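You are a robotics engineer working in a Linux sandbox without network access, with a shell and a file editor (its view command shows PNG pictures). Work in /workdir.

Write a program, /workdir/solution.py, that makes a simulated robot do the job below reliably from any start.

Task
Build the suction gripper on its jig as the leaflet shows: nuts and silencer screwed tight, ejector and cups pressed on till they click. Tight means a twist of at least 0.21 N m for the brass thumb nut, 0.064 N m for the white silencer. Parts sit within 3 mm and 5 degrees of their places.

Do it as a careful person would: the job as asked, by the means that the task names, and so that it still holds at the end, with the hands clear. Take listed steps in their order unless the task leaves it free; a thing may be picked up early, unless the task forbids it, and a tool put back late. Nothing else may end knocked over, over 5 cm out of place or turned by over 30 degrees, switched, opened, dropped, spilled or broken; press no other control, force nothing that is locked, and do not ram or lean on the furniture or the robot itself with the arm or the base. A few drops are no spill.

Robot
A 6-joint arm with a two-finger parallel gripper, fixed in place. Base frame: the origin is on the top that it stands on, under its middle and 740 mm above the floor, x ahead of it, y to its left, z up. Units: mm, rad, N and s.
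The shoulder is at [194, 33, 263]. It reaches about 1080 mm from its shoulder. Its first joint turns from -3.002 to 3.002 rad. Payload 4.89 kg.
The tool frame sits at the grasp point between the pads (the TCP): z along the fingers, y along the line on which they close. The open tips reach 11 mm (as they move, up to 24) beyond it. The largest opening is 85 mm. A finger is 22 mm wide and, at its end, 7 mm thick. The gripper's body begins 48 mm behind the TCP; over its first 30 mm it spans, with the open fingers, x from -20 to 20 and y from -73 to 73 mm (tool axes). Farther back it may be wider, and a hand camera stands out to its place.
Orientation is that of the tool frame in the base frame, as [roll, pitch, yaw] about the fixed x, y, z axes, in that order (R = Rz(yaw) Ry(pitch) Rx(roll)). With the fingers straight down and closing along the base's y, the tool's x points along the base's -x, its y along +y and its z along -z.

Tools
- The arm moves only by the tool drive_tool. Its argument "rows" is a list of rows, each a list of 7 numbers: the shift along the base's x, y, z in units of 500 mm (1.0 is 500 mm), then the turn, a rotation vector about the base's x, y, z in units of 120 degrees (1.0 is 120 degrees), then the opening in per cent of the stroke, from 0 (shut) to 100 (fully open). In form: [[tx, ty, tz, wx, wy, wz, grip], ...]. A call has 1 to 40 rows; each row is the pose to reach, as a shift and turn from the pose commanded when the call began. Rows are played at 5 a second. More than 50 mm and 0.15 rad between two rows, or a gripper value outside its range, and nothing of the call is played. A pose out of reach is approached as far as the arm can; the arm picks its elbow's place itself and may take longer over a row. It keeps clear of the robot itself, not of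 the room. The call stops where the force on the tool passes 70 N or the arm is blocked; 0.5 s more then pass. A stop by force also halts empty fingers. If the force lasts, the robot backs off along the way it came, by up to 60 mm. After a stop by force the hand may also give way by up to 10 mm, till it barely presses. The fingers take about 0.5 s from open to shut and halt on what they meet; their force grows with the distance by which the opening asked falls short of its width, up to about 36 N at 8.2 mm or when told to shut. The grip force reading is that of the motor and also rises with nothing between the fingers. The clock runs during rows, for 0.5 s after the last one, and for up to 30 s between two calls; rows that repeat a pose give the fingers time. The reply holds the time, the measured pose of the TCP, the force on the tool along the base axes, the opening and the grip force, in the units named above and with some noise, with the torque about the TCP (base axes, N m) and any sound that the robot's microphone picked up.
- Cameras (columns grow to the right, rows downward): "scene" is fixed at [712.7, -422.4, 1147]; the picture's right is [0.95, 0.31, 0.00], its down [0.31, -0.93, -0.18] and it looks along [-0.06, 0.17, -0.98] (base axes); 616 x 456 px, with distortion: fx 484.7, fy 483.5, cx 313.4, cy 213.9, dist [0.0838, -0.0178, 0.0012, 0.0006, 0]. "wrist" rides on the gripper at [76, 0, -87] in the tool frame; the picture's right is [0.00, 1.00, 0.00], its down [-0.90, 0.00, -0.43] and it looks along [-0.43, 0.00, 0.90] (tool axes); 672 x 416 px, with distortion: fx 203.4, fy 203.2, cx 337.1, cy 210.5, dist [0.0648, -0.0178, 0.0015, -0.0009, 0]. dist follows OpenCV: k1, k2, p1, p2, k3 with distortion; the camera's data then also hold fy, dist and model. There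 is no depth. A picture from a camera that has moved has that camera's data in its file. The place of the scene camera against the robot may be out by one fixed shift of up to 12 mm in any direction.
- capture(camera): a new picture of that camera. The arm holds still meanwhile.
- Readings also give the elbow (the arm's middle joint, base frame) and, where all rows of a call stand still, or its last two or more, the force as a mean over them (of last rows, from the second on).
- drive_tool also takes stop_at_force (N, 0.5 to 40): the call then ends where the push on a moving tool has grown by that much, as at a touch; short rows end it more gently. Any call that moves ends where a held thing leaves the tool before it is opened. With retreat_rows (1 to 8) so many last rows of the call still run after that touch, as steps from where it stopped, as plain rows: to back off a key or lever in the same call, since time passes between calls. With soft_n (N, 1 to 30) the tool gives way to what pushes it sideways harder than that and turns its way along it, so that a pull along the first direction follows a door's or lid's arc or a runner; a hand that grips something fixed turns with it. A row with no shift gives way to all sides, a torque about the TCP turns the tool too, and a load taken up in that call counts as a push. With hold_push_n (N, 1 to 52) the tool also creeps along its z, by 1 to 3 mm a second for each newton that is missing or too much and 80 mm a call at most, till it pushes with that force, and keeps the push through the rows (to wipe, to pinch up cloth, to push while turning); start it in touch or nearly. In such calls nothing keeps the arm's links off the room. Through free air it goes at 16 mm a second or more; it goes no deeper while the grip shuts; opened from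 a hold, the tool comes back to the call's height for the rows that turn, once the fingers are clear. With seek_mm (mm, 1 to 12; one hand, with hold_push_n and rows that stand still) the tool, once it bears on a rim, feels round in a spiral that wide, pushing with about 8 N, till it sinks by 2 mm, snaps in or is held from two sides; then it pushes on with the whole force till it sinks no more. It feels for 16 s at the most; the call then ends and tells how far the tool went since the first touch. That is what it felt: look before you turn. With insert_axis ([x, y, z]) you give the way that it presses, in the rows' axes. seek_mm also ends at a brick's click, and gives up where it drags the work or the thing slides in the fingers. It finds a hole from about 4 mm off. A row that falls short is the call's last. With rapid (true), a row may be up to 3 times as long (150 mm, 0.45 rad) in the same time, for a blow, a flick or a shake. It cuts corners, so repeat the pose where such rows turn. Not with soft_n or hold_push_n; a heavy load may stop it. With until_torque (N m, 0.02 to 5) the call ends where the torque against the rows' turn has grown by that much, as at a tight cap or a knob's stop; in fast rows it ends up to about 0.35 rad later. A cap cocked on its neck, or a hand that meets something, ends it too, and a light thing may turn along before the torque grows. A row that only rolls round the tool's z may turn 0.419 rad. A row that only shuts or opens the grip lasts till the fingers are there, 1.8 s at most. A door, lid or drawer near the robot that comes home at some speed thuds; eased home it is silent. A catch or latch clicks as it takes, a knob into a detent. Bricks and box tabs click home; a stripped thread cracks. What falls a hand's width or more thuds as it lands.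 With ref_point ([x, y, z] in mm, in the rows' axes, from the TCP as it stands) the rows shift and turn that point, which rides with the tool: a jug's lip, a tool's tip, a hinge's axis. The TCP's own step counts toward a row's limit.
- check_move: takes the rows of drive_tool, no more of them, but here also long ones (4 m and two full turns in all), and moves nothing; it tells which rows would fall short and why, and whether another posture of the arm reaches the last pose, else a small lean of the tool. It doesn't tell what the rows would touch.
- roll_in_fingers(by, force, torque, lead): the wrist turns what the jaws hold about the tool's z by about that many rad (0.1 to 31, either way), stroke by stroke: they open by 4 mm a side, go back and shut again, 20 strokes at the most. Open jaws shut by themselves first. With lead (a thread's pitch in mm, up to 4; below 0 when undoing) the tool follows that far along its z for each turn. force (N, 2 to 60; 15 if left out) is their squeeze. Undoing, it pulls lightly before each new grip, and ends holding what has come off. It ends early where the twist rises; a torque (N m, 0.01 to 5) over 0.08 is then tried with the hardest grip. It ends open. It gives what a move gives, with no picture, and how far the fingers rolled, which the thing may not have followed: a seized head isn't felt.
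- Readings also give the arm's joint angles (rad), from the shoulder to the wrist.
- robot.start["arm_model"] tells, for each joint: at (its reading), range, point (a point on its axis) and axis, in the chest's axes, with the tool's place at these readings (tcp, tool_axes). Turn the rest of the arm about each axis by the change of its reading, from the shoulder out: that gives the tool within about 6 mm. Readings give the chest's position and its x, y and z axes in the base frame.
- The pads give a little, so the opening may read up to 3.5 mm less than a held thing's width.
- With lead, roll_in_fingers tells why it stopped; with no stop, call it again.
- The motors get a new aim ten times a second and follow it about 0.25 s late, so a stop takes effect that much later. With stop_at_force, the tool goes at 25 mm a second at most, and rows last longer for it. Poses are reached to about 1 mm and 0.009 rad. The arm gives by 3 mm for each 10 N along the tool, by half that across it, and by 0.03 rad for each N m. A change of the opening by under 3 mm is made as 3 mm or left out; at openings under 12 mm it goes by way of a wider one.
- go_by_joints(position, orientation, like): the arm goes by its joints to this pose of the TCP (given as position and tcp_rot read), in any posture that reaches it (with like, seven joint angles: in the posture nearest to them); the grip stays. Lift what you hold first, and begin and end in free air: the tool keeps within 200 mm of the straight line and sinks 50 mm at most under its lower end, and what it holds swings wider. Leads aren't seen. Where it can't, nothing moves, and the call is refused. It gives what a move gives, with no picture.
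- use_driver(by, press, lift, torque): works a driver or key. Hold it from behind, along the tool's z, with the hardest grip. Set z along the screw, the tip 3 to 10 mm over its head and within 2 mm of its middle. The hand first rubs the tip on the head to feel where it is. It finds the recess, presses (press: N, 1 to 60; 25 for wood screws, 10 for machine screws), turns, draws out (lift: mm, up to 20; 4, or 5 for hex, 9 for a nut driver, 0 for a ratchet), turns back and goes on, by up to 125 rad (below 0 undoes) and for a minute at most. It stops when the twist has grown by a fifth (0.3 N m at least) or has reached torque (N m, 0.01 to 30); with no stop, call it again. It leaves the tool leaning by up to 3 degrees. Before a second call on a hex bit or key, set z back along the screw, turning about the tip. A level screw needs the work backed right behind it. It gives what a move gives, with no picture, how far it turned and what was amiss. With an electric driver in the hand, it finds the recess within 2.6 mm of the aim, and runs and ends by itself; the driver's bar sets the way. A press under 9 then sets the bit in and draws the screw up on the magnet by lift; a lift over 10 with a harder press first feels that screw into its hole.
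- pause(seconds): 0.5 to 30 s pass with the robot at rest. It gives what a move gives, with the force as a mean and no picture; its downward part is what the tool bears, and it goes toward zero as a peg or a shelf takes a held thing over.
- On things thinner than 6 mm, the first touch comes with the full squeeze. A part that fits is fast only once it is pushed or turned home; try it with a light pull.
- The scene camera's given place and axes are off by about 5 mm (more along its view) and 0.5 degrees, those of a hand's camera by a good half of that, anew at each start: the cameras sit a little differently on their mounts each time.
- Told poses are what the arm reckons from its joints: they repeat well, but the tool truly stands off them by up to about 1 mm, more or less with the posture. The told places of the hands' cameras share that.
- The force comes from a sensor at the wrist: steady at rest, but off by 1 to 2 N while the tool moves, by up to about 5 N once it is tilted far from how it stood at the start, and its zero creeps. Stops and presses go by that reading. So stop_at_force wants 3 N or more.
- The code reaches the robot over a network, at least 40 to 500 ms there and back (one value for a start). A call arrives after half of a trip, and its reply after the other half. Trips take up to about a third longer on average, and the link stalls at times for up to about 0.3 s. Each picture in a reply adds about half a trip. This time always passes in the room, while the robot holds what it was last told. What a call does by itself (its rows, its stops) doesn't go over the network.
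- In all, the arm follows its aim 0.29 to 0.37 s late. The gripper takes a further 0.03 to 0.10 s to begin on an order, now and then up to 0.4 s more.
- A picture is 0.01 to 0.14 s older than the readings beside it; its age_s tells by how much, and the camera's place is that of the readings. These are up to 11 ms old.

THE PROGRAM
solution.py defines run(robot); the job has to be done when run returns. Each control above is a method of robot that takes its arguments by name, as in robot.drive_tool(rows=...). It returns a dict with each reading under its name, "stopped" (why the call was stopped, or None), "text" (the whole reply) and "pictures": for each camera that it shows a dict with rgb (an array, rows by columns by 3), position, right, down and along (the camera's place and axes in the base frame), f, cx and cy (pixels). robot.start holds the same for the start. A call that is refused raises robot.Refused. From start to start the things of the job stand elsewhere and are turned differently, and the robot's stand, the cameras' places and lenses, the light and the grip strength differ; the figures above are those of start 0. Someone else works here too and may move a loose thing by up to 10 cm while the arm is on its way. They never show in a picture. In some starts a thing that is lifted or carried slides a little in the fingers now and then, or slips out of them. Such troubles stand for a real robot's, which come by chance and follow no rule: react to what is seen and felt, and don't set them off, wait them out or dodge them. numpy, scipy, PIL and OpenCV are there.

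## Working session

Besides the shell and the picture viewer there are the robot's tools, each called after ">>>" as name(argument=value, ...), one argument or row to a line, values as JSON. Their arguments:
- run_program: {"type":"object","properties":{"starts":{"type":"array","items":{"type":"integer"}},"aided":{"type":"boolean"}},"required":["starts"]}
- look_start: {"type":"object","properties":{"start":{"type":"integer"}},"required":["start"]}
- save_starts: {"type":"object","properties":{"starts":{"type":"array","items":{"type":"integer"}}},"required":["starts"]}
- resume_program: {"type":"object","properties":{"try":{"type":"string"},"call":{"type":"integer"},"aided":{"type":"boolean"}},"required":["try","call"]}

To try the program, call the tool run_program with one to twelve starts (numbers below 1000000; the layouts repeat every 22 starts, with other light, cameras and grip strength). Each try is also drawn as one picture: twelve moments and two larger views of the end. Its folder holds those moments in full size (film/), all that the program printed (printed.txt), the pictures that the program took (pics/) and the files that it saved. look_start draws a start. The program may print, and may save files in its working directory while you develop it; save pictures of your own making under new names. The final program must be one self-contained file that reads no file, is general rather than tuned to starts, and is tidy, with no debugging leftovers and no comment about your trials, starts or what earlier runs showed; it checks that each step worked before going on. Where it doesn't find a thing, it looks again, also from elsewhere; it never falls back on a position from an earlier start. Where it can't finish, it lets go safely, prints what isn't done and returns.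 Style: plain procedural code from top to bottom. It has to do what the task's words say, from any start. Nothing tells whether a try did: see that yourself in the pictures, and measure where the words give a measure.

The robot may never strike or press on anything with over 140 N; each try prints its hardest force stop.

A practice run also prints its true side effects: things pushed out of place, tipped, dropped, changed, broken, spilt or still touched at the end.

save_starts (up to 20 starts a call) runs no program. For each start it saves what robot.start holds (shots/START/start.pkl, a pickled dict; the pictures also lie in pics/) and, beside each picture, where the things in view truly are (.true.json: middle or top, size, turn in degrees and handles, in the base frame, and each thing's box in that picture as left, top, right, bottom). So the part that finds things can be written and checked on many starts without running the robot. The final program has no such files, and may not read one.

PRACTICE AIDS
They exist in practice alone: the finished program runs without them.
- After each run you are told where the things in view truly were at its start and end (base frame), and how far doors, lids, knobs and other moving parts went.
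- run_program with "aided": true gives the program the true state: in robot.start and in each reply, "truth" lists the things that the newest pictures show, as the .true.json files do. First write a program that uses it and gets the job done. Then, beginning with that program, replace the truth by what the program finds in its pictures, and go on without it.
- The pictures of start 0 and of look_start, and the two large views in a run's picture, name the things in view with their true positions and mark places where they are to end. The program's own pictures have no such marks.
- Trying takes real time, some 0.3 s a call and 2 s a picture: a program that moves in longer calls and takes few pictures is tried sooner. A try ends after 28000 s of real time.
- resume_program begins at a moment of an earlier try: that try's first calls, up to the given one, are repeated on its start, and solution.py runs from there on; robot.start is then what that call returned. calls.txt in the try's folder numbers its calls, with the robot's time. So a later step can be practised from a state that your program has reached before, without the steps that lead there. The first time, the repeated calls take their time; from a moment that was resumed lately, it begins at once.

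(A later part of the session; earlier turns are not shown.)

```bash
cd /workdir && cat src/d_parts.py src/e_grip.py
```

```text
# ---------------------------------------------------------------- finding the parts

BODIES = {kind: [shape(boxes=SHAPES[kind]['boxes'][:1], step=4)['points']] for kind in ('spine', 'rail', 'ejector')}
BODIES.update({kind: [shape(rounds=SHAPES[kind]['rounds'][a:b], step=3)['points'] for a, b in pieces] for kind, pieces in (
    ('nut', [(1, 2)]), ('silencer', [(0, 1), (1, 3)]), ('sleeve', [(0, 1)]), ('cup', [(0, 1), (1, 4)]))})
TILTS = {'nut': (0.3, 0.81, 1.57, 2.85, np.pi), 'silencer': (np.pi / 2, np.pi), 'sleeve': (0.4, np.pi / 2),
         'cup': (0.45, 0.94, 1.57, 2.2, 2.65, np.pi)}
CELL = 2.5
LEDGES = (40, 56, 70, 82)  # the tops of the jig's blocks, the spine, the rails and the ejector


def body_points(kind):
    """Points around the bulging pieces of a part that have its own colour."""
    return np.concatenate(BODIES[kind])


def middle_of(thing):
    return apply(thing['pose'], SHAPES[thing['kind']]['middle'])


def floor_under(points):
    """The height of the bench, the jig's plate or the board under each point."""
    floor = np.zeros(points.shape[:-1])
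    for form, pose in fixtures():
        _, _, _, top, half_x, half_y = form['boxes'][0]
        floor[(np.abs(apply(inverse(pose), points)[..., :2]) < (half_x, half_y)).all(-1)] = top
    return floor


def on_jig(place, margin):
    return (np.abs(apply(inverse(W['jig']), np.r_[place[:2], 0])[:2]) < JIG['half'][:2] + margin).all()


def lowest(kind, pose):
    return apply(pose, SHAPES[kind]['points'])[:, 2].min()


def resting(kind, place, axes, ledge=0):
    """The part's pose with these axes and its middle over the place, lowered until it touches or is down to the ledge."""
    pose = frame(np.r_[place[:2], 0], axes) @ frame(-SHAPES[kind]['middle'])
    points = apply(pose, SHAPES[kind]['points'][::3])
    return shifted(pose, (np.maximum(floor_under(points), ledge) - points[:, 2]).max() * UP)


def colour_match(kind, pose, views, level=True):
    """How much better the colour suits the part inside its outline than around it, how well the part is seen,
    and the shift, level or not, that would centre it on the patch of colour."""
    total, weight, pull, stiff = 0.0, 0.0, np.zeros(3), np.diag([0.02, 0.02, 1e6 if level else 0.03])
    points = apply(pose, body_points(kind))
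    middle, splits = points.mean(0), np.cumsum([len(piece) for piece in BODIES[kind]])[:-1]
    for view in views:
        pixels = project(view, np.concatenate([points, [middle], middle + np.eye(3)]))
        pixels, rates, framed = pixels[:-4], pixels[-3:] - pixels[-4], in_picture(view, pixels).mean()
        if pixels.min() < -90 or framed < 0.3:
            continue
        size = view['focal'][0] / np.linalg.norm(camera(view)[:3, 3] - middle)
        rim = 2 + int(4 * size)
        (left, top), (right, bottom) = np.maximum(pixels.min(0) - rim - 1, 0).astype(int), (pixels.max(0) + rim + 2).astype(int)
        colour, sight = layers(view)[kind][top:bottom, left:right], view['sight'][top:bottom, left:right]
        mask = np.zeros(colour.shape, np.uint8)
        for piece in np.split(pixels - (left, top), splits):
            cv2.fillConvexPoly(mask, cv2.convexHull(np.int32(8 * piece)), 1, cv2.LINE_8, 3)
        inside = mask * sight
        around = (cv2.dilate(mask, cv2.getStructuringElement(cv2.MORPH_ELLIPSE, (2 * rim + 1,) * 2)) - mask) * sight
        share = (inside.sum() / (mask.sum() + 1) * framed) ** 2 * size * -unit(middle - camera(view)[:3, 3])[2]
        total += share * ((colour * inside).sum() / (inside.sum() + 1) - (colour * around).sum() / (around.sum() + 1))
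        weight += share
        patch, own = cv2.moments(colour * (inside + around)), cv2.moments(inside)
        if min(patch['m00'], own['m00']) > 3:
            off = [patch[m] / patch['m00'] - own[m] / own['m00'] for m in ('m10', 'm01')]
            pull, stiff = pull + share * rates @ off / size ** 2, stiff + share * rates @ rates.T / size ** 2
    return total / (weight + 0.05), weight, np.clip(np.linalg.solve(stiff, pull), -8, 8)


def colour_spots(kind, views, centre, reach, ledge):
    """Places (x, y, yaw) near the centre where a patch of the part's size and colour is seen from above."""
    body = body_points(kind)
    half, height = np.ptp(body, axis=0)[:2] / 2, 0.6 * body[:, 2].max()
    x, y = [np.arange(-r - half[0], r + half[0], CELL) for r in reach]
    grid = apply(centre, np.stack(np.broadcast_arrays(x, y[:, None], 0.0), -1))
    grid[..., 2] = np.maximum(floor_under(grid), ledge) + height
    total, weight = np.zeros(grid.shape[:2]), np.full(grid.shape[:2], 0.02)
    for view in views:
        pixels = project(view, grid)
        seen = in_picture(view, pixels) * sample(view['sight'], pixels) * (200 / np.linalg.norm(grid - camera(view)[:3, 3], axis=2)) ** 2
        total, weight = total + seen * sample(layers(view)[kind], pixels), weight + seen
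    span = np.arange(-np.ceil(np.hypot(*half) / CELL) - 5, np.ceil(np.hypot(*half) / CELL) + 6) * CELL
    yaws, answers = np.arange(0, np.pi, np.pi if kind in ROUND else 7 / half[0]), []
    for yaw in yaws:
        spun = (span + 1j * span[:, None]) * np.exp(-1j * yaw)
        out = abs(spun) - half[0] if kind in ROUND else np.maximum(abs(spun.real) - half[0], abs(spun.imag) - half[1])
        inside, around = out < 0, (out > 3) & (out < 11)
        answers.append(cv2.filter2D(np.float32(total / weight), -1, np.float32(inside / inside.sum() - around / around.sum())))
    best, spots = np.max(answers, 0), []
    while best.max() > 0.17 and len(spots) < 16:
        at = np.unravel_index(np.argmax(best), best.shape)
        spots.append((*grid[at][:2], yaw_of(centre) + yaws[np.argmax([a[at] for a in answers])]))
        best[np.linalg.norm(grid - grid[at], axis=2) < 1.6 * half[1]] = 0
    return spots


def ways_to_lie(kind, yaw):
    """Groups of axes that the part may rest with, one group for each tilt, the upright one first."""
    if kind in ROUND:
        return [[np.eye(3)]] + [[turn(t * heading(h)) for h in np.arange(0, 6.2, 0.39 if t < 3 else 7)] for t in TILTS[kind]]
    rolls = [(0, 0, 0), (np.pi / 2, 0, 0), (-np.pi / 2, 0, 0)] + (kind == 'ejector') * [(np.pi, 0, 0)]
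    return [[turn(yaw * UP) @ turn(roll)] for roll in rolls]


def rated(kind, pose, share, views, bonus=1.0):
    colour = colour_match(kind, pose, views)[0]
    return {'kind': kind, 'pose': pose, 'score': bonus * max(colour, 0) * share ** 0.6, 'colour': colour, 'share': share,
            'placed': False, 'high': False}


def toppled(kind, pose):
    return kind in LONG and tilt_of(pose) > 1


def centred(kind, pose, views, ledge):
    """The pose shifted onto its patch of colour: resting on what is under it or, with no ledge, as high as the views say."""
    for _ in range(2 * (kind not in LONG or toppled(kind, pose))):
        pull = colour_match(kind, pose, views, ledge is not None)[2]
        pose = shifted(pose, pull - (kind in LONG) * (pull @ pose[:3, 0]) * pose[:3, 0])
        pose = pose if ledge is None else resting(kind, apply(pose, SHAPES[kind]['middle']), pose[:3, :3], ledge)
    return pose


def by_colour(kind, poses, views):
    return sorted(poses, key=lambda pose: -colour_match(kind, pose, views)[0])


def guesses(kind, spot, views, ledge, level):
    """Poses at the spot that suit the colours: the upright one first, then the best of the other ways to lie."""
    middle, tried, bound = SHAPES[kind]['middle'], [], ledge if level else None
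    for group in ways_to_lie(kind, spot[2]):
        place = apply(centred(kind, resting(kind, spot, group[0], ledge), views, bound), middle)
        poses = [resting(kind, place, axes, ledge) if level else frame(place, axes) @ frame(-middle) for axes in group]
        poses = by_colour(kind, poses, views)[:4] if level else poses
        tried += by_colour(kind, [centred(kind, pose, views, bound) for pose in poses], views)[:2]
        if colour_match(kind, tried[0], views)[0] < 0.1:
            break
    return tried[:1] + by_colour(kind, tried[1:], views)[:5]


def slopes(thing, views):
    """The poses that suit the colours best where a long part leans on something with one end."""
    pose, middle = thing['pose'], middle_of(thing)
    across = unit(np.cross(pose[:3, 0], UP))
    poses = [shifted(turned(pose, pitch * across, middle), rise * UP) for pitch, rise in product(np.arange(-7, 8) * 0.07, range(-21, 22, 7))]
    return by_colour(thing['kind'], poses, views)[:8]


def identify(kind, spot, views, others, ledge):
    """The likeliest pose of a part of this kind at the spot, as a thing with a score."""
    form, upright, things = SHAPES[kind], resting(kind, spot, turn(spot[2] * UP), ledge), []
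    views = sorted(views, key=lambda view: -colour_match(kind, upright, [view])[1])[:3]
    for pose in guesses(kind, spot, views, ledge, level=True):
        pose, _ = fit(form, pose, views, LYING, others, (8, 6, 5, 4) * toppled(kind, pose) + (3, 2, 2, 1.3))
        pose, share = fit(form, resting(kind, apply(pose, form['middle']), pose[:3, :3], ledge), views, LYING, others, (1, 0.8))
        things.append(rated(kind, pose, share, views, 1.0 if things else 1.06 if kind in ROUND else 1.15))
    best = max(things, key=lambda t: t['score'])
    if kind in LONG and best['score'] > 0.15:
        other_way = best['pose'] @ frame(form['boxes'][0, 3] * UP, turn((0, np.pi, 0)))
        poses, reach = ([best['pose'], other_way], 42) if toppled(kind, best['pose']) else ([best['pose']], 18)
        slid = [fit(form, pose @ frame((x, 0, 0)), views, LYING, others, FINE) for pose in poses for x in range(-reach, reach + 1, 4)]
        best = max(best, rated(kind, *max(slid, key=lambda found: found[1]), views, 1.15), key=lambda t: t['score'])
    second_sight = sorted([0] + [colour_match(kind, best['pose'], [view])[1] for view in views])[-2]
    if second_sight < 0.3 or best['score'] < 0.1:
        return best
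    starts, dice = [best['pose']], np.random.default_rng(0)
    if second_sight > 0.45 and best['share'] < 0.6:
        starts += slopes(best, views) if kind in LONG else guesses(kind, (*middle_of(best)[:2], spot[2]), views, ledge, level=False)
    for attempt in range(30):
        if attempt == len(starts):
            if best['share'] > 0.6:
                break
            spin = np.pi * UP if attempt % 6 == 1 else dice.normal(0, 0.3, 3) * (1 if second_sight > 0.45 else UP)
            starts.append(shifted(turned(best['pose'], spin, middle_of(best)), dice.normal(0, 3.5, 3) * (1, 1, 0)))
        pose, share = fit(form, starts[attempt], views, LOOSE if second_sight > 0.45 else LYING, others, (3, 2, 2) + FINE)
        if (borne(kind, pose, others) if ledge else (kind not in ROUND or tilt_of(pose) > 0.12) and abs(lowest(kind, pose) - 5) < 8):
            best = max(best, rated(kind, pose, share, views, 0.92), key=lambda t: t['score'])
    return best


def clearance(kind, pose, others):
    """How far the part is from the others at this pose; below zero where it is sunk in one."""
    return min(gap(apply(pose, SHAPES[kind]['points']), others, enough=100.0),
               *(gap(apply(place, form['points']), [(SHAPES[kind], pose)], enough=100.0) for form, place in others))


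def borne(kind, pose, others):
    return -4.5 < clearance(kind, pose, others) < 3


def still_there(thing, views):
    """Whether the views leave it open that the thing lies where it was last seen."""
    colour, seen, _ = colour_match(thing['kind'], thing['pose'], views)
    return seen < 0.3 or thing['score'] > 0.3 and colour > 0.35 * min(seen, 1)


def scan(views, centre, reach, astray=None):
    """Finds the loose parts within reach (x, y) of a pose anew and gives them. What the views do not show is kept as it was.

    The kind that has gone astray is also looked for on top of the jig and of what is built.
    """
    fixed = [(form, pose) for form, pose in room() if not any(pose is t['pose'] for t in loose())]
    held = [] if W['held'] is None else [W['held']['kind']]
    placed, found, new = [t for t in W['things'] if t['placed']], [], []

    def within(place):
        return (np.abs(apply(inverse(centre), np.r_[place[:2], 0])[:2]) < reach).all()

    for ledge in LEDGES * bool(astray and on_jig(centre[:3, 3], max(reach))) + (0,):
        for view in views:
            view['sight'] = clear_sight(view, fixed + [(SHAPES[kind], view['tool'] @ W['in_hand']) for kind in held], max(ledge + 1, 11))
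        for kind in [astray] if ledge else [kind for kind in COUNTS if sum(t['kind'] == kind for t in placed) < COUNTS[kind]]:
            for spot in colour_spots(kind, views, centre, reach, ledge):
                taken = [(SHAPES[t['kind']], t['pose']) for t in found if t['score'] > 0.3 and t['kind'] not in ROUND]
                if within(spot) and (on_jig(spot, 20) if ledge else gap(np.array([[*spot[:2], 8]]), taken) > 3):
                    thing = dict(identify(kind, spot, views, fixed, ledge), high=ledge > 0)
                    if ledge and (thing['score'] < 0.25 or not borne(kind, thing['pose'], fixed)):
                        continue
                    if thing['score'] > 0.35 or clearance(kind, thing['pose'], [(JIG, W['jig'])]) > -4.5:
                        found.append(thing)
    kept = [t for t in W['things'] if t['placed'] or t is W['held'] or not within(middle_of(t))
            or (t['kind'] != astray if t['high'] else still_there(t, views))]
    for thing in sorted(found, key=lambda t: -t['score']):
        if thing['score'] > 0.15 and not any(overlap(thing, other) for other in new + placed):
            new.append(thing)
    W['things'] = [t for t in kept if t['placed'] or t is W['held'] or not any(overlap(t, other) for other in new)] + new
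    return new


def loose(kind=None):
    return [t for t in W['things'] if not t['placed'] and t is not W['held'] and kind in (None, t['kind'])]


def forget(thing):
    W['things'] = [t for t in W['things'] if t is not thing]


def overlap(one, other):
    """Whether two things would fill much of the same space."""
    for a, b in ((one, other), (other, one)):
        core = SHAPES[a['kind']]['middle'] + 0.6 * (body_points(a['kind'])[::4] - SHAPES[a['kind']]['middle'])
        if (distance(SHAPES[b['kind']], apply(inverse(b['pose']) @ a['pose'], core)) < 0).mean() > 0.15:
            return True
    return np.linalg.norm(middle_of(one) - middle_of(other)) < 14
# ---------------------------------------------------------------- choosing grips

GRIPS = {  # width between the pads, height of the gripped point on the part's axis, its depth behind the finger tips
    'spine': (44, 8, 4.5), 'rail': (30, 7, 0.5), 'ejector': (30, 13, 6), 'nut': (29.5, 10.5, 6),
    'silencer': (22, 21, 8), 'sleeve': (21, 11, 6), 'cup': (40, 24, 10)}
HOVER = 50.0


def pinches(kind, pose):
    """Ways to close on a part, as (cost, point, direction, width). Only those that cost nothing suit its final place."""
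    width, height, _ = GRIPS[kind]
    point, axis, half = apply(pose, (0, 0, height)), pose[:3, 2], SHAPES[kind]['half']
    if kind not in ROUND:
        ways = [(abs(x) * half[0] / 8, point + x * half[0] * pose[:3, 0], direction, size) for x in (0, -0.25, 0.25, -0.5, 0.5)
                for direction, size in ((pose[:3, 1], width), (axis, 2 * height))] + [(3, point, pose[:3, 0], 2 * half[0])]
    elif abs(axis[2]) > 0.93:
        ways = [(0, point, unit(np.cross(axis, heading(yaw))), width) for yaw in np.arange(36) * np.pi / 36]
    else:
        across, ways = unit(np.cross(axis, UP)), []
        for skew, shift in product(np.arange(-4, 5) * 0.17, (0, -5, 5)):
            side, end = turn(skew * UP) @ across, turn(skew * UP) @ axis
            ways += [(25 * abs(skew) + abs(shift), point + shift * axis, side, width),
                     (25 * abs(skew) + abs(shift) + 5, apply(pose, SHAPES[kind]['middle']) + shift * across, end, 2 * half[2])]
    return [way for way in ways if way[3] < 70 and abs(way[2][2]) < 0.4]


def squared(kind, in_hand):
    """The part's pose in the hand once the pads have squared and centred it."""
    y = in_hand[1, :3]
    face = unit(y * (1, 1, 0)) if kind in ROUND and abs(y[2]) < 0.7 else np.sign(y) * (abs(y) == abs(y).max())
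    middle = apply(in_hand, SHAPES[kind]['middle'] if kind in ROUND else GRIPS[kind][1] * UP)
    return shifted(turned(in_hand, swing(in_hand[:3, :3] @ face, (0, 1, 0)), middle), (0, -middle[1], 0))


def hand_gap(tool, opening, others):
    """The room that the hand has at this pose and on its way straight down to it, up to 6 mm."""
    hand, least = hand_shape(opening), 6.0
    others = [(form, pose) for form, pose in others if np.linalg.norm(pose[:3, 3] - tool[:3, 3]) < 250 + 2 * form['half'].max()]
    for at in (shifted(tool, rise * UP) for rise in (0, 20, 40)):
        least = gap(apply(at, hand['points']), others, enough=least)
        for form, pose in others:
            if least < 0:
                return least
            least = gap(apply(pose, form['points'][::4]), [(hand, at)], enough=least)
    return least


def tightness(tool, width, opening, thing, later=False):
    """0 where the arm and the hand have ample room to take or leave the thing at this pose, endless where they have none.

    Later means with the finished gripper on the jig.
    """
    others = room(thing) + later * [(GRIPPER, W['jig'])]
    reach = min(arm_gap(tool, others), arm_gap(shifted(tool, HOVER * UP), others))
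    if reach < 4 or apply(tool, hand_shape(width)['points'])[:, 2].min() < 1:
        return np.inf
    space = hand_gap(tool, opening, room())
    if space > 0.5:
        space = min(space, hand_gap(tool, width, others))
    return 6 - space + max(0, 20 - reach) / 5 + 8 * max(0, 2 - space) if space > 0.5 else np.inf


def wrist_cost(tool):
    """Small for poses that are near the present one and well inside the range of the wrist and the elbow."""
    q, here = joints_for(tool), joints_for(W['aim'])
    if not in_range(q):
        return np.inf
    strain = max(0, abs(q[5]) - 2.2) + 4 * max(0, q[2] - 2.4) + 4 * max(0, abs(q[4] - np.pi / 2) - 0.6)
    return strain + (0 if here is None else 0.1 * abs(q[5] - here[5]))


def best_rest(kind, pose, tool, width):
    """How the part is best set down from this grip, as (cost, axes): upright, turned part of the way, or as it lies."""
    tilt, options = tilt_of(pose), [(np.inf, None)]
    part_way = (tilt - np.pi / 2, tilt - 1.8) if tilt > 2 else () if kind in ROUND else (0.75,)
    about = tool[:3, 1] if kind in ROUND else pose[:3, 0]
    for spin in [swing(pose[:3, 2], UP), np.zeros(3)] + [side * angle * about for angle in part_way for side in BOTH]:
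        rest = frame(axes=turn(spin) @ pose[:3, :3])
        hand = shifted(rest, -lowest(kind, rest) * UP) @ inverse(pose) @ tool
        if apply(hand, hand_shape(width)['points'])[:, 2].min() > 1.2:
            lean = angle_between(hand[:3, 2], -UP)
            options.append((20 * tilt_of(rest) + 5 * lean ** 2 + 100 * max(0, lean - 1.1), rest[:3, :3]))
    return min(options, key=lambda option: option[0])


def best_grip(thing, final, later=False):
    """The best (tool pose, width, opening) for taking the part, or None.

    A final grip is upright and centred, as fitting the part needs it; any other serves to set it down elsewhere.
    """
    kind, pose, options = thing['kind'], thing['pose'], []
    floor = lowest(kind, pose)
    for cost, point, direction, width in pinches(kind, pose):
        if final and (cost or tilt_of(pose) > 0.12):
            continue
        for side, lean, share in product(BOTH, *(([0], [1]) if final else (np.arange(-6, 7) * 0.2, (1, 0.5, 0.2)))):
            y = side * direction
            z = turn(lean * y) @ unit(y[2] * y - UP)
            axes = np.stack([np.cross(y, z), y, z], 1)
            depth = share * min(GRIPS[kind][2], (point[2] - floor - 2 - 11 * abs(axes[2, 0])) / -z[2])
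            tool = frame(point - z * (tip_reach(width) - depth), axes)
            total = cost + wrist_cost(tool) + 5 * lean ** 2 + 2 / share
            if depth > 0 and total < np.inf:
                total += 0 if final else best_rest(kind, pose, tool, width)[0]
                total += 5 * sum(np.linalg.norm((miss - tool)[:3] * (1, 1, 1, 0.02)) < 0.5 for miss in W['misses'])
                options += [(total + extra, (tool, width, width + spare)) for extra, spare in ((0, 12), (1, 6), (1, 18))]
    return cheapest(options, lambda grip: tightness(*grip, thing, later), lambda grip: later or within_reach(grip[0], grip[2]))


def put_cost(pose, thing, in_hand, width):
    """How awkward it is to bring the part, held like this, to the pose; endless where it can't be done."""
    tool = pose @ inverse(in_hand)
    cost = wrist_cost(tool)
    return cost + tightness(tool, width, width + 10, thing) if cost < np.inf else cost


def onward_cost(kind, rest):
    """How awkward it will be to take the part on from this pose, to fit it or to stand it up."""
    if tilt_of(rest) < 0.12:
        return 0 if best_grip({'kind': kind, 'pose': rest}, final=True, later=True) else np.inf
    lying = kind in ROUND and tilt_of(rest) < 2
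    yaw, lean = np.arctan2(*rest[1::-1, 2]) if lying else yaw_of(rest), lying * tilt_of(rest) / 2
    tools = [frame(apply(rest, SHAPES[kind]['middle']) + 20 * UP, tool_axes(yaw + k * np.pi, (2 * k - 1) * lean)) for k in (0, 1)]
    return 2 * min(tightness(tool, GRIPS[kind][0], GRIPS[kind][0] + 12, None, later=True) for tool in tools)


def free_rest(thing, tool, in_hand, width):
    """A pose for the part on a free spot of the bench, as nearly upright as this grip allows, or None."""
    kind, pose, others = thing['kind'], tool @ in_hand, room(thing)
    _, axes = best_rest(kind, pose, tool, width)
    axes = pose[:3, :3] if axes is None else axes
    spaces = [gap(spot[None] + 5 * UP, others, enough=90.0) for spot in W['spots']]
    rests = [resting(kind, (1e4, 0), turn(yaw * UP) @ axes) for yaw in np.arange(12) * np.pi / 6]
    options = [(np.linalg.norm(spot - pose[:3, 3]) / 100 - space / 8, shifted(rest, spot - (1e4, 0, 0)))
               for spot, space in zip(W['spots'], spaces) if space > 25 for rest in rests]

    def hindrance(rest):
        cost = put_cost(rest, thing, in_hand, width) if gap(apply(rest, SHAPES[kind]['points'][::5]), others) > 18 else np.inf
        return cost + onward_cost(kind, rest) if cost < np.inf else cost

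    for _ in range(4):
        rest = cheapest(options, hindrance, lambda rest: within_reach(rest @ inverse(in_hand), width + 10))
        if rest is None or route(shifted(tool, HOVER * UP), shifted(rest @ inverse(in_hand), HOVER * UP), width):
            return rest
        options = [(cost, other) for cost, other in options if np.linalg.norm(other[:3, 3] - rest[:3, 3]) > 60]
    return None


def best_seat(kind, goal, thing, in_hand, width):
    """Of the ways that the part may sit at the goal, the one that the hand brings it to best."""
    seats = [(0, goal @ flat(0, 0, 0, yaw)) for yaw in np.arange(0, 6.2, np.pi / 12 if kind in ROUND else np.pi)]
    seat = cheapest(seats, lambda pose: put_cost(pose, thing, in_hand, width))
    if seat is None:
        raise NoRoom(f"the hand does not get to the {kind}'s place")
    return seat
```

```bash
cd /workdir && sed -n 1,300p src/f_handle.py
```

```text
# ---------------------------------------------------------------- looking around

def look_around(place, distance, count, side=UP):
    views = []
    for _ in range(count):
        views.append(look_at(place, distance, views, side))
    return views


def spot_jig(views):
    W['tone'] = np.log(np.median([view['image'] for view in views], (0, 1, 2)) + 10)
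    W['jig'], score = find_jig(views)
    return score > 0.5


def find_bench():
    """Finds the jig, the leaflet and the board, and with the jig the true seat of the hand camera. Gives the views of the jig."""
    views = [make_view(W['robot'].capture(camera='scene')['pictures']['scene'])]
    travel(raised(W['aim'], 400), 85)
    if not spot_jig(views):
        views = look_around(AHEAD, 560, 3)
        if not spot_jig(views):
            raise Trouble('the jig is not to be seen')
    note_bench_tone(views)
    sighting = find_leaflet(views)
    high = look_at(W['jig'][:3, 3], 540)
    note_bench_tone([high])
    W['jig'], _ = search([high], jig_marks(13), W['jig'], (40, 40, 0.2), (10, 10, 0.07))
    W['board'], _ = find_board([high])
    W['leaflet'], _ = max(sighting, find_leaflet([high]), key=lambda found: found[1])
    if (inverse(W['jig']) @ W['board'])[0, 3] < 0:
        W['jig'] = W['jig'] @ flat(0, 0, 0, np.pi)
    fronts = leaflet_views()
    fit_leaflet(fronts)
    views = look_around(apply(W['jig'], (0, 0, 35)), 230, 3)
    if not calibrate([high] + views):
        raise Trouble('the views of the jig do not agree')
    note_bench_tone(views)
    fit_leaflet(fronts)
    return views


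def leaflet_views():
    face = W['leaflet'] @ LEAFLET_LEAN
    return look_around(apply(face, (0, 0, 160)), 400, 2, -face[:3, 1])


def fit_leaflet(views):
    """Measures where the leaflet stands, at its last known place or near it. Says whether the views show it."""
    near, score = search(views, leaflet_marks(), W['leaflet'], (135, 135, 0.4), (15, 15, 0.1))
    face, share = max((fit(LEAFLET, start @ LEAFLET_LEAN, views, LYING, spreads=spreads) for start in (W['leaflet'], near)
                       for spreads in (COARSE, (8, 6) + COARSE)), key=lambda found: found[1])
    W['leaflet'] = face @ inverse(LEAFLET_LEAN) if share > 0.35 else near if score > 0.5 else W['leaflet']
    return share > 0.35


def survey(distance, views=(), astray=None):
    """Looks over the whole bench for the board and the loose parts."""
    views, step = list(views), 0.8 * distance
    for row, y in enumerate(np.arange(-140, 141, 0.7 * distance)):
        for x in np.arange(-290, 560, step)[::1 - 2 * (row % 2)]:
            try:
                views.append(look_at(apply(W['jig'], (x, y, 0)), distance))
            except NoRoom:
                continue
    board, _ = find_board(views)
    W['board'], _ = max((fit(BOARD, board @ flat(0, 0, 0, yaw), views, LYING) for yaw in (0, np.pi)), key=lambda found: found[1])
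    scan(views, W['jig'] @ flat(50, 0), (620, 330), astray)
    known = W['spots'] + [middle_of(t) for t in loose() if t['score'] > 0.4]
    footprints = fixtures() + [(LEAFLET_FOOT, W['leaflet']), (STAND, np.eye(4))]
    known += [point for form, pose in footprints for point in apply(pose, form['points'][form['points'][:, 2] < 1])]
    hull = cv2.convexHull(np.float32(known)[:, :2].copy())
    grid = apply(W['jig'], [(x, y, 0) for x in range(-450, 600, 30) for y in range(-300, 301, 30)])
    W['spots'] = [spot for spot in grid if cv2.pointPolygonTest(hull, spot[:2], True) > -1]


def doubt(thing):
    """Grows with each try that has failed at the part's place."""
    return 0.08 * sum(np.linalg.norm(miss[:3, 3] - middle_of(thing)) < 45 for miss in W['misses'])


def inspect(thing):
    """Looks closely at a part. Gives it as it truly lies, or None, after a wider look, if it is not there."""
    place, astray = middle_of(thing), thing['kind'] if thing['high'] else None
    views = look_around(place, 190, 1)
    for least in (0.4, 0.3, 0.18 + min(0.15, doubt(thing))):
        views.append(look_at(place, 190, views))
        forget(thing)
        found = [t for t in scan(views, flat(*place[:2]), (70, 70), astray)
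                 if t['kind'] == thing['kind'] and np.linalg.norm(middle_of(t) - place) < 60]
        if not found:
            break
        thing = min(found, key=lambda t: np.linalg.norm(middle_of(t) - place) / t['score'] ** 2)
        if thing['score'] > least:
            return thing
    forget(thing)
    scan(look_around(place, 300, 2), flat(*place[:2]), (170, 170), astray)
    return None


def locate(kind):
    """A loose part of this kind, freshly seen from near by."""
    for distance in (None, 330, 240):
        if distance:
            survey(distance, astray=kind)
        for _ in range(3):
            thing = loose(kind) and inspect(max(loose(kind), key=lambda t: t['score'] - doubt(t)))
            if thing:
                return thing
    raise Missing(f'no loose {kind} is to be found')


def colour_at(kind, pose, view, others):
    view['sight'] = clear_sight(view, others, apply(pose, body_points(kind))[:, 2].mean())
    return colour_match(kind, pose, [view])[0]


# ---------------------------------------------------------------- picking up and setting down

def grasp(thing, tool, width, opening):
    kind, others = thing['kind'], scenery(thing)
    W['misses'].append(tool)
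    travel(shifted(tool, HOVER * UP), opening)
    view = look()
    freedom = STANDING if kind in ROUND and abs(thing['pose'][2, 2]) > 0.93 else LYING
    pose, share = fit(SHAPES[kind], thing['pose'], [view], freedom, others)
    if share < 0.25 or colour_at(kind, pose, view, others) < 0.1 or np.linalg.norm(pose[:3, 3] - thing['pose'][:3, 3]) > 6:
        raise Trouble(f'the {kind} is not where it was')
    tool, thing['pose'] = pose @ inverse(thing['pose']) @ tool, pose
    settle(shifted(tool, 20 * UP))
    lift(-20, 5, stop_at_force=6)
    if W['tool'][2, 3] > tool[2, 3] + 3:
        raise Trouble(f'the fingers met something above the {kind}')
    set_grip(0)
    if not holding() or not (0.45 * width if kind == 'cup' else width - 7) < W['opening'] < width + 3:
        raise Trouble(f'the fingers did not close on the {kind}')
    W.update(held=thing, handled=thing, in_hand=squared(kind, inverse(W['tool']) @ pose), width=width, pinched=W['opening'])


def pick(thing, tool, width, opening):
    grasp(thing, tool, width, opening)
    lift(HOVER)
    W['misses'].pop()


def measure_in_hand(view):
    """Sees how the part sits in the fingers: much as it was gripped, slid along them, or slid and swivelled a long way."""
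    form, tool = SHAPES[W['held']['kind']], W['tool']
    fits = []
    for doubt, (x, z, swivel), spreads in ((0, (1, 0.05, 0.002), FINE), (0.06, (0.05, 8, 0.002), COARSE), (0.13, (8, 8, 0.3), (6, 5) + COARSE)):
        pose, share = fit(form, tool @ W['in_hand'], [view], (x, 0.1, z, 0.002, swivel, 0.002), spreads=spreads, axes=tool[:3, :3])
        change = inverse(tool @ W['in_hand']) @ pose
        slight = swivel > 0.1 and np.linalg.norm(change[:3, 3]) < 5 and tilt_of(change) < 0.1
        fits.append((share - doubt - 0.12 * slight, pose))
    W['in_hand'] = inverse(tool) @ max(fits, key=lambda found: found[0])[1]


def ease_off():
    """Lifts until the tool presses no harder than it did in free air."""
    for _ in range(5):
        push = W['reply']['force'][2] - W['free'][2]
        if push < 2.5:
            break
        lift(0.28 * push)


def let_go():
    thing, W['held'] = W['held'], None
    thing['pose'] = W['tool'] @ W['in_hand']
    set_grip(W['width'] + 10)


def set_aside():
    """Sets the held part down on a free spot of the bench or, for want of one, back where it was."""
    thing, kind = W['held'], W['held']['kind']
    spot = free_rest(thing, shifted(W['aim'], -HOVER * UP), W['in_hand'], W['width'])
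    rest = thing['pose'] if spot is None else spot
    travel(shifted(rest @ inverse(W['in_hand']), HOVER * UP))
    measure_in_hand(look())
    tool = rest @ inverse(W['in_hand'])
    settle(shifted(tool, 30 * UP))
    lift(-22, 5, stop_at_force=5) or lift(-14, 1.5, stop_at_force=3.5)
    if spot is not None and W['tool'][2, 3] > tool[2, 3] + 6 and 'baulked' not in thing:
        W['spots'], thing['baulked'] = [place for place in W['spots'] if np.linalg.norm(place[:2] - rest[:2, 3]) > 70], True
        raise Trouble(f'something lies where the {kind} was to go')
    ease_off()
    let_go()
    W['handled'], thing['high'] = None, thing['high'] and spot is None
    back = W['aim'] @ frame(-40 * abs(W['aim'][2, 1]) * UP)  # a finger that lies under the part is drawn out first
    drive(straight(W['aim'], back, 10.0) + straight(back, shifted(back, HOVER * UP), 20.0))


def grip_to_move(thing):
    """A grip by which the part can be set down on a free spot, or None."""
    grip = best_grip(thing, final=False)
    if grip and free_rest(thing, grip[0], squared(thing['kind'], inverse(grip[0]) @ thing['pose']), grip[1]) is None:
        W['misses'].append(grip[0])
        return None
    return grip


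def move_aside(thing):
    """Sets the part down in the open or, where the hand has no room for that, its nearest neighbour."""
    grip, kind = grip_to_move(thing), thing['kind']
    if grip is None:
        W['misses'].append(thing['pose'])
        apart = [(clearance(kind, thing['pose'], [(SHAPES[t['kind']], t['pose'])]), t) for t in loose() if t is not thing]
        others = (t for space, t in sorted(apart, key=lambda pair: pair[0]) if space < 60 and t['score'] > 0.3 and grip_to_move(t))
        thing = next(others, None)
        thing = thing and inspect(thing)
        grip = thing and grip_to_move(thing)
    if not grip:
        raise NoRoom(f'there is no room to move the {kind}')
    pick(thing, *grip)
    set_aside()


# ---------------------------------------------------------------- the leaflet

def leaflet_hold(path):
    """The tool's pose on the leaflet's top edge, in the leaflet's frame, that the arm can follow the path with, or None."""
    others = scenery() + [(STAND, np.eye(4))]

    def hindrance(hold):
        gaps = [arm_gap(pose @ hold @ frame(-back * UP), others + [(LEAFLET_ROOM, pose @ LEAFLET_LEAN)]) for pose in path for back in (0, 70)]
        return 0 if min(gaps) > 10 else np.inf

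    holds = [LEAFLET_LEAN @ frame((x, 2, 296), turn(np.pi * heading(yaw))) for x in (0, -30, 30) for yaw in (0, np.pi / 2)]
    return cheapest([(abs(hold[0, 3]) / 10 + wrist_cost(path[0] @ hold), hold) for hold in holds], hindrance)


def carry_leaflet(goal):
    """Takes the leaflet by its top edge and stands it at the goal."""
    if not fit_leaflet(leaflet_views()):
        raise Trouble('the leaflet is not where it was')
    start = W['leaflet']
    path = [shifted(pose, 8 * UP) for pose in [start] + straight(start, goal, 20.0)]
    hold = leaflet_hold(path)
    if hold is None:
        raise Trouble('the leaflet is out of reach')
    travel(start @ hold @ frame(-70 * UP), 50)
    try:
        if move(start @ hold, 10, stop_at_force=5):
            raise Trouble('the fingers met the leaflet too early')
        W['free'] = np.array(W['reply']['force'])
        set_grip(0)
        if not drive([pose @ hold for pose in path]):
            move(shifted(goal @ hold, -3 * UP), 1.5, stop_at_force=4)
            ease_off()
        W['leaflet'] = flat(*(W['tool'] @ inverse(hold))[:2, 3], 0, yaw_of(W['tool'] @ inverse(hold)))
    finally:
        set_grip(50)
        move(W['aim'] @ frame(-70 * UP), 20)
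    if not fit_leaflet(leaflet_views()):
        raise Trouble('the leaflet did not come along')
    return np.linalg.norm(W['leaflet'][:2, 3] - goal[:2, 3]) < 15


def leaflet_in_way():
    """Whether the arm would meet the leaflet over a corner of the jig or over one of the parts."""
    corners = [(apply(W['jig'], (95 * s, 80 * t, 70)), 4) for s, t in product(BOTH, BOTH)]
    for place, needed in corners + [(middle_of(t), -15) for t in loose() if t['score'] > 0.3]:
        inward = np.arctan2(*(SHOULDER - place)[1::-1])
        tools = [frame(place + 20 * UP, tool_axes(inward, lean)) for lean in sorted(np.arange(-4, 5) * 0.2, key=abs)]
        tools = [tool for tool in tools if in_range(joints_for(tool))]
        if tools and arm_gap(tools[0], [(LEAFLET_ROOM, W['leaflet'] @ LEAFLET_LEAN)]) < needed:
            return True
    return False


def make_room():
    """Moves the leaflet along the bench, away from the arm, as far as the bench is bare. Says whether it had anywhere to go."""
    home, along = W['leaflet'], W['jig'][:3, 0]
    view = look_at(apply(home, (380, 90, 0)), 380)
    sight, by = clear_sight(view, room()), 0
    while by < 320:
        strip = apply(home, [(210, y, 0) for y in range(0, 200, 8)]) + (by + 30) * along
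        pixels = project(view, strip)[None]
        taken = sample(sight, pixels) * in_picture(view, pixels) * (1 - sample(layers(view)['bench'], pixels))
        if taken.sum() > 4 or gap(strip + 5 * UP, scenery()) < 10 or leaflet_hold([home, shifted(home, (by + 30) * along)]) is None:
            break
        by += 10
    if by >= 40:
        W['leaflet_home'] = home
        until_done(carry_leaflet, shifted(home, by * along))
    return by >= 40


# ---------------------------------------------------------------- fitting the parts

FITS = {  # the height above its place at which a part meets the rim, and how far it then sinks freely
    'spine': (10, 10), 'rail': (23, 23), 'nut': (9.2, 1.6), 'ejector': (10, 9),
    'silencer': (8, 3), 'sleeve': (31.5, 31.5), 'cup': (9, 8)}
PRESSED = ('ejector', 'cup')
THREADS = {'nut': (1.25, 7.5, 0.4), 'silencer': (0.9, 2.7, 0.15)}  # pitch, length, and a torque well above what counts as tight


def feel_in(kind, seat):
    """Taps the held part around its place, the likeliest spot first, until it sinks in. The seat is the tool's.
```

```bash
cd /workdir && sed -n 301,600p src/f_handle.py; cat devfoot.py
```

```text
    The first tap is made beside the place, to feel how high the rim is.
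    """
    rim, sink = FITS[kind]
    span = np.arange(-4.5, 4.6, 0.25)
    spots = np.stack(np.meshgrid(span, span), -1)
    odds = (1 + (spots ** 2).sum(-1) / 1.8) ** -2
    move(shifted(seat, 6 * seat[:3, 1] + (rim + 8) * UP), stop_at_force=6) or lift(-12, 1.5, stop_at_force=3.5)
    if W['tool'][2, 3] - seat[2, 3] > rim + 6:
        raise Trouble(f'the {kind} meets something above its place')
    level = W['tool'][2, 3] if W['tool'][2, 3] - seat[2, 3] > rim - 3 else seat[2, 3] + rim
    for tap in range(26):
        spot = spots.reshape(-1, 2)[np.argmax(cv2.GaussianBlur(odds, (0, 0), 1.9))]
        out, above = shifted(W['aim'], (level + 2.5 - W['aim'][2, 3]) * UP), shifted(seat, np.r_[spot, level + 2.5 - seat[2, 3]])
        down = straight(above, shifted(above, -(sink + 5) * UP), 1.5)
        drive(straight(W['aim'], out, 4.0) + [out, above, above] + down, stop_at_force=3.5)
        if 1.5 < level - W['tool'][2, 3] < sink - 1:
            lift(down[-1][2, 3] - W['aim'][2, 3], 2.0, stop_at_force=10)
        elif kind == 'cup' and level - W['tool'][2, 3] < 1.5 and tap % 8 == 0:
            drive([W['aim']] * 3, hold_push_n=10, seek_mm=3.5)
            W['aim'] = W['tool']
        sunk, off = level - W['tool'][2, 3], np.linalg.norm(spots - W['tool'][:2, 3] + seat[:2, 3], axis=-1)
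        if sunk > max(0.6 * sink, sink - 2.2):
            return
        odds *= (1 - 0.85 * np.exp(-(off / 0.6) ** 4)) * np.where((sunk > 3) & (off > 2.2), 0.1, 1)
    raise Trouble(f'the {kind} does not go in')


def press(kind, clicks):
    """Pushes down, giving way to the sides, until one more click has been heard."""
    lift(-16, 1.2, stop_at_force=28)
    for _ in range(9):
        force = W['reply']['force'] - W['free']
        if W['heard'].count('snap') == clicks and force[2] < 40:
            move(shifted(W['aim'], 0.2 * force * (1, 1, 0) - 2 * UP))
    ease_off()
    if W['heard'].count('snap') == clicks:
        raise Trouble(f'the {kind} did not click')


def press_again(thing):
    """Pushes a part that may have come unlatched home again, with the finger tips on its top."""
    opening = 36 if thing['kind'] == 'ejector' else 0
    top = apply(thing['pose'], (0, 0, 2 * SHAPES[thing['kind']]['half'][2] + tip_reach(opening) + 15))
    tools = [frame(top, tool_axes(yaw_of(thing['pose']) + side * np.pi / 2)) for side in BOTH]
    travel(shifted(min(tools, key=wrist_cost), HOVER * UP), opening)
    lift(-HOVER)
    lift(-30, 1.5, stop_at_force=28)
    lift(HOVER)
    return True


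def roll(by, **options):
    reply = note_reply(W['robot'].roll_in_fingers(by=by, **options))
    W['aim'], W['grip'] = W['tool'], W['opening']
    return abs(reply.get('fingers rolled', 0)), 'rose to the torque' in (reply['stopped'] or '')


def screw(thing, pose):
    """Turns the held part in until the twist has twice risen to its torque. One that jams early is taken off again.

    The first turn is made without letting go, so that the thread has caught before the fingers open.
    """
    (pitch, length, torque), stops = THREADS[thing['kind']], 0
    depth = max(0.0, length + pose[2, 3] - (W['tool'] @ W['in_hand'])[2, 3] - 1)
    steps = int(np.clip((JOINT_HIGH[5] - W['reply']['joint angles'][-1]) / 0.14, 1, 9))
    drive([W['aim'] @ flat(0, 0, 0, 0.14 * (k + 1)) for k in range(steps)], hold_push_n=4, until_torque=torque)
    thing['pose'], W['held'] = W['tool'] @ W['in_hand'], None
    for _ in range(7):
        rolled, tight = roll(25, lead=pitch, torque=torque)
        depth, stops = depth + rolled * pitch / (2 * np.pi), stops + tight
        if stops == 2 or depth > length + 6:
            break
    if stops == 2 and depth > 0.6 * length:
        return depth
    for _ in range(3 * (stops == 2)):
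        roll(-20, lead=-pitch, torque=2 * torque)
        if holding():
            W.update(held=thing, grip=0)
            break
    raise Trouble(f"the {thing['kind']} does not screw in")


def bring_in(base, goal):
    """Brings the held part to its goal on the base, or on the jig, and sinks it in. Gives the pose that it is to have."""
    thing, kind = W['held'], W['held']['kind']
    pose = best_seat(kind, goal, thing, W['in_hand'], W['width'])
    travel(shifted(pose @ inverse(W['in_hand']), (FITS[kind][0] + 30) * UP))
    view = look()
    measure_in_hand(view)
    if abs(W['opening'] - W['pinched']) > 4 or tilt_of(W['tool'] @ W['in_hand']) > 0.3:
        raise Trouble(f'the {kind} has slid in the fingers')
    if base:
        others = scenery(base) + [(SHAPES[kind], W['tool'] @ W['in_hand'])]
        seen, share = fit(SHAPES[base['kind']], base['pose'], [view], (2, 2, 0.02, 0.0005, 0.0005, 0.02), others, (3,) + FINE)
        if share > 0.3:
            pose, base['pose'] = seen @ inverse(base['pose']) @ pose, seen
    feel_in(kind, pose @ inverse(W['in_hand']))
    return pose


def make_fast(pose, clicks):
    """Presses, screws or just leaves the held part where it has sunk in, and sees that it stays there."""
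    thing, kind = W['held'], W['held']['kind']
    if kind in PRESSED:
        press(kind, clicks)
    ease_off()
    if kind in THREADS:
        screw(thing, pose)
    else:
        let_go()
    lift(HOVER)
    view, others = look(), scenery(thing)
    seen, _ = fit(SHAPES[kind], pose, [view], (2, 2, 0.02, 0.0005, 0.0005, 0.02), others, FINE)
    if colour_at(kind, seen, view, others) < 0.08 and colour_at(kind, pose, look_at(pose[:3, 3], 190, [view]), others) < 0.08:
        raise Trouble(f'the {kind} is not in its place')
    W['handled'] = None
    thing.update(pose=seen, placed=True)
    return thing


def left_at(kind, goal):
    """A part that the hand has lost right over its goal, sunk in or still on the rim, or None."""
    form, views = SHAPES[kind], look_around(apply(goal, SHAPES[kind]['middle']), 190, 2)
    others = fixtures() + [(SHAPES[t['kind']], t['pose']) for t in W['things'] if t['placed']]
    for view in views:
        view['sight'] = clear_sight(view, others, goal[2, 3] + form['half'][2])
    fits = [fit(form, shifted(goal, rise * UP), views, (1, 1, 2, 0.002, 0.002, 0.01), others, FINE) for rise in np.arange(0, FITS[kind][0] + 2, 3)]
    thing = dict(max((rated(kind, *found, views) for found in fits), key=lambda t: t['score']), high=True)
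    if thing['score'] < 0.2 or thing['share'] < 0.4:
        scan(views, flat(*goal[:2, 3]), (70, 70), kind)
        return None
    W['things'] = [t for t in W['things'] if t['placed'] or not overlap(t, thing)] + [thing]
    return thing


# ---------------------------------------------------------------- the job

def recover(trouble):
    """Gets the hand free and empty after a step that failed, looks for a part that was lost, and makes room if that was lacking."""
    if not holding():
        W['held'] = None
    if W['held'] is None:
        forget(W['handled'])
        set_grip(max(W['grip'], W['opening'], W['width'] + 6))
    place = W['tool'][:3, 3] * (1, 1, 0)
    if gap(apply(W['tool'], hand_points(W['opening'])), room(), enough=20.0) < 20 or W['tool'][2, 3] < 70 or on_jig(place, 0):
        lift(HOVER, 10)
    if W['held'] is not None:
        set_aside()
    elif W['handled'] is not None:
        scan(look_around(place, 280, 3), flat(*place[:2]), (220, 220), W['handled']['kind'])
        W['handled'] = None
    if isinstance(trouble, NoRoom) and 'leaflet' in W and 'leaflet_home' not in W and W['spots']:
        make_room()


def until_done(step, *arguments):
    """Repeats a step, recovering from what goes wrong in it, until it gives a result."""
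    trouble, failures = None, 0
    for _ in range(40):
        try:
            if trouble is not None:
                recover(trouble)
            trouble = None
            result = step(*arguments)
            if result:
                return result
        except (Trouble, ValueError, W['robot'].Refused) as failure:
            trouble, failures = failure, failures + (4 if isinstance(failure, Missing) else 1)
            print(f'Trying again: {trouble}.')
            if failures > 11:
                break
    raise Trouble(str(trouble or 'a step makes no headway'))


def in_the_way(thing):
    return thing['score'] > 0.25 and on_jig(middle_of(thing), 5)


def awkward(thing):
    """Whether the part lies on the jig, or can be moved now from where the growing gripper might bar the hand or the arm."""
    return in_the_way(thing) or best_grip(thing, final=thing['kind'] in ROUND, later=True) is None and grip_to_move(thing) is not None


def lay_out(badly_placed):
    """Stands one badly placed part in the open. True once there is none left that is worth another try."""
    for thing in sorted(loose(), key=lambda t: -t['score']):
        if thing['score'] > 0.2 and sum(np.linalg.norm(middle_of(thing) - place) < 20 for place in W['cleared']) < 3 and badly_placed(thing):
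            W['cleared'].append(middle_of(thing))
            thing = inspect(thing)
            if thing and badly_placed(thing):
                move_aside(thing)
            return False
    return True


def mount(kind, base, offset):
    """Fits a part of this kind and gives it back. Gives nothing where a part first had to be set elsewhere."""
    goal, (rim, sink) = (base['pose'] if base else W['jig']) @ offset, FITS[kind]
    thing = left_at(kind, goal) if W['begun'] is offset else None
    sunk = thing is not None and thing['pose'][2, 3] < goal[2, 3] + rim - sink + 3
    if sunk and kind not in PRESSED and kind not in THREADS:
        thing.update(pose=shifted(thing['pose'], (goal[2, 3] - thing['pose'][2, 3]) * UP), placed=True)
        return thing
    if thing is None:
        if not lay_out(in_the_way):
            return None
        width, height, depth = GRIPS[kind]
        best_seat(kind, goal, None, inverse(frame((height + tip_reach(width) - depth) * UP, tool_axes(0))), width)
        thing = locate(kind)
    grip, clicks = best_grip(thing, final=True), W['heard'].count('snap')
    if grip is None:
        return move_aside(thing)
    if sunk:
        grasp(thing, *grip)
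        return make_fast(shifted(thing['pose'], (goal[2, 3] - thing['pose'][2, 3]) * UP), clicks)
    pick(thing, *grip)
    W['begun'] = offset
    return make_fast(bring_in(base, goal), clicks)


def build():
    survey(330, until_done(find_bench))
    if leaflet_in_way() and make_room():
        survey(330)
    until_done(lay_out, awkward)
    spine = until_done(mount, 'spine', None, flat(0, 0, 40))
    rails = [until_done(mount, 'rail', spine, flat(95 * side, 0, 16, np.pi / 2)) for side in BOTH]
    for side in BOTH:
        until_done(mount, 'nut', spine, flat(95 * side, 0, 30))
    ejector = until_done(mount, 'ejector', spine, flat(0, 0, 16))
    until_done(mount, 'silencer', ejector, flat(0, 0, 18))
    for (kind, height), rail, end in product((('sleeve', 14), ('cup', 36)), rails, BOTH):
        until_done(mount, kind, rail, flat(80 * end, 0, height))
    for thing in W['things']:
        if 'pop' in W['heard'] and thing['placed'] and thing['kind'] in PRESSED:
            until_done(press_again, thing)


def tidy_up():
    if W['held'] is not None:
        recover(None)
    if 'leaflet_home' in W:
        until_done(carry_leaflet, W['leaflet_home'])
    travel(raised(W['aim'], 330), 85)


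def run(robot):
    W.clear()
    W.update(robot=robot, eye=np.eye(4), things=[], spots=[], misses=[], cleared=[], held=None, handled=None, begun=None,
             grip=85.0, width=0.0, heard='')
    note_reply(robot.start)
    W.update(aim=W['tool'], mount=inverse(W['tool']) @ make_view(robot.start['pictures']['wrist'])['told'])
    for stage in (build, tidy_up):
        try:
            stage()
        except (Trouble, ValueError, robot.Refused) as trouble:
            print(f'Giving up: {trouble}.')
    missing = {kind: count - sum(t['placed'] for t in W['things'] if t['kind'] == kind) for kind, count in COUNTS.items()}
    missing = ', '.join(f'{count} x {kind}' for kind, count in missing.items() if count)
    print(f'Not fitted: {missing}.' if missing else 'The gripper is built.')


# ================= dev harness
import pickle, time, traceback, os
np.set_printoptions(suppress=True, precision=2, linewidth=200)
def pp(T): return f"{T[:3,3].round(1)} y{np.degrees(yaw_of(T)):.1f} ax{T[:3,2].round(2)}"
_print=print; _log=[]
def log(*a):
    if not _log: _log.append(open('log.txt','w'))
    _print(*a,file=_log[0],flush=True)
def print(*a): log('!!',*a); _print(*a)
class Spy:
    def __init__(s, robot, n=0): s.r=robot; s.n=n; s.start=robot.start; s.Refused=robot.Refused; s.truth=robot.start.get('truth'); s.clock=0
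    def __getattr__(s, name):
        def call(**kw):
            r=getattr(s.r,name)(**kw); s.n+=1; s.clock=r.get('clock',s.clock)
            if name=='capture':
                s.truth=r.get('truth')
                P=dict(r['pictures'][kw['camera']]); P['tcp']=W['tool'][:3,3]; P['R']=W['tool'][:3,:3]; P['w']=W['opening']; P['truth']=s.truth; P['camera']=kw['camera']
                P['rgb']=cv2.imencode('.png',np.asarray(P['rgb'],np.uint8))[1]
                P['state']={k:v for k,v in W.items() if k in('jig','board','leaflet','eye','things','held','in_hand','tone','mount')}
                pickle.dump(P,open(f'v{s.n:04d}.pkl','wb'))
                log(f'      #{s.n} capture')
            elif name=='check_move':
                if 'every row' not in r['text']: log(f"      #{s.n} check {len(kw['rows'])}",r['text'][:150])
            elif 'position' in r:
                o={k:v for k,v in kw.items() if k!='rows'}
                extra=[l.replace('the force on the tool changed by as much as was asked','FORCE').split('; the commanded pose')[0][:300] for l in r['text'].split('\n') if l.split(':')[0] not in('clock','position','tcp_rot','force','torque','grip_width','finger_force','joint angles','elbow','chest position','chest axes','truth','mean force',"joints allow a turn about the tool's z of")]
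                log(f"      #{s.n} {name[:5]} {len(kw.get('rows',[]))} {list(o.values()) or ''} t{r['clock']} p{r['position']} F{r['force']} w{r['grip_width']}/{r['finger_force']}",*extra)
            return r
        return call
def tell(kind,pose):
    m=apply(pose,SHAPES[kind]['middle']); c=[t for t in W['robot'].truth or [] if t['name'].endswith(kind) and np.linalg.norm(t['centre']-m)<40]
    if not c: return ''
    t=min(c,key=lambda t:np.linalg.norm(t['centre']-m)); return f"err{(m-t['centre']).round(1)} T{t['tilt']}"
def desc(t): return f"{t['kind']}{middle_of(t).round().astype(int)} T{np.degrees(tilt_of(t['pose'])):.0f} {t['score']:.2f}={t['colour']:.2f}*{t['share']:.2f} {tell(t['kind'],t['pose'])}"
def wrap(name,before=None,after=None):
    f=globals()[name]
    def g(*a,**k):
        b=before and before(*a,**k)
        if isinstance(b,str): log(b)
        r=f(*a,**k)
        if after: log(after(r,b,*a,**k))
        return r
    globals()[name]=g
def _ck(step,*a):
    if step.__name__ in('mount','lay_out'):
        S={k:v for k,v in W.items() if k!='robot'}; S['_n']=W['robot'].n; pickle.dump(S,open(f"ck_{W['robot'].n}.pkl",'wb'))
    return f"== {step.__name__} {a[0] if a and isinstance(a[0],str) else ''} call {W['robot'].n} t{W['robot'].clock} real {time.time()-_t0:.0f}"
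_t0=time.time()
wrap('until_done',_ck)
wrap('scan',lambda *a:list(W['things']),lambda r,b,*a:'  scan: '+' | '.join(desc(t) for t in W['things'] if not any(t is x for x in b)))
wrap('calibrate',None,lambda r,b,v:f"  calibrate {r} {pp(W['jig'])} eye {W['eye'][:3,3]} {turn_of(W['eye'][:3,:3])*100}")
wrap('fit_leaflet',lambda v:W['leaflet'],lambda r,b,v:f"  leaflet {r} {pp(b)} -> {pp(W['leaflet'])}")
wrap('grasp',lambda t,tool,w,o:f"  pick {desc(t)} tool {pp(tool)} open {o:.0f}",lambda r,b,t,*a:f"  picked w{W['opening']} in_hand {pp(W['in_hand'])}")
wrap('measure_in_hand',lambda v:W['in_hand'],lambda r,b,v:f"  in_hand moved {(W['in_hand'][:3,3]-b[:3,3]).round(1)} {np.degrees(turn_of(W['in_hand'][:3,:3]@b[:3,:3].T)).round(1)} {tell(W['held']['kind'],W['tool']@W['in_hand'])}")
wrap('feel_in',lambda k,seat:(W['robot'].n,log('  feel',k,pp(seat))),lambda r,b,k,seat:f"  in after {W['robot'].n-b[0]} calls at {(W['tool'][:3,3]-seat[:3,3]).round(1)}")
wrap('screw',None,lambda r,b,*a:f"  screwed {r:.1f}")
wrap('left_at',None,lambda r,b,k,g:f"  left_at {k} {r and desc(r)} {r and (inverse(g)@r['pose'])[:3,3]}")
wrap('colour_at',None,lambda r,b,k,p,*a:f"  colour {k} {r:.2f} {pp(p)} {tell(k,p)}")
wrap('let_go',lambda:f"  let go {W['held']['kind']} {pp(W['tool']@W['in_hand'])} tool ax {W['tool'][:3,2]}")
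_run=run
def run(robot):
    try: _run(Spy(robot))
    except BaseException: log(traceback.format_exc()); raise
    log('real',time.time()-_t0)
def restore(robot, ck):
    S=pickle.loads(ck); n=S.pop('_n'); W.clear(); W.update(S); [W.setdefault(k,v) for k,v in dict(misses=[],cleared=[],handled=None,begun=None).items()]; [t.setdefault('high',False) for t in W['things']]; W['robot']=Spy(robot,n); note_reply(robot.start)
```

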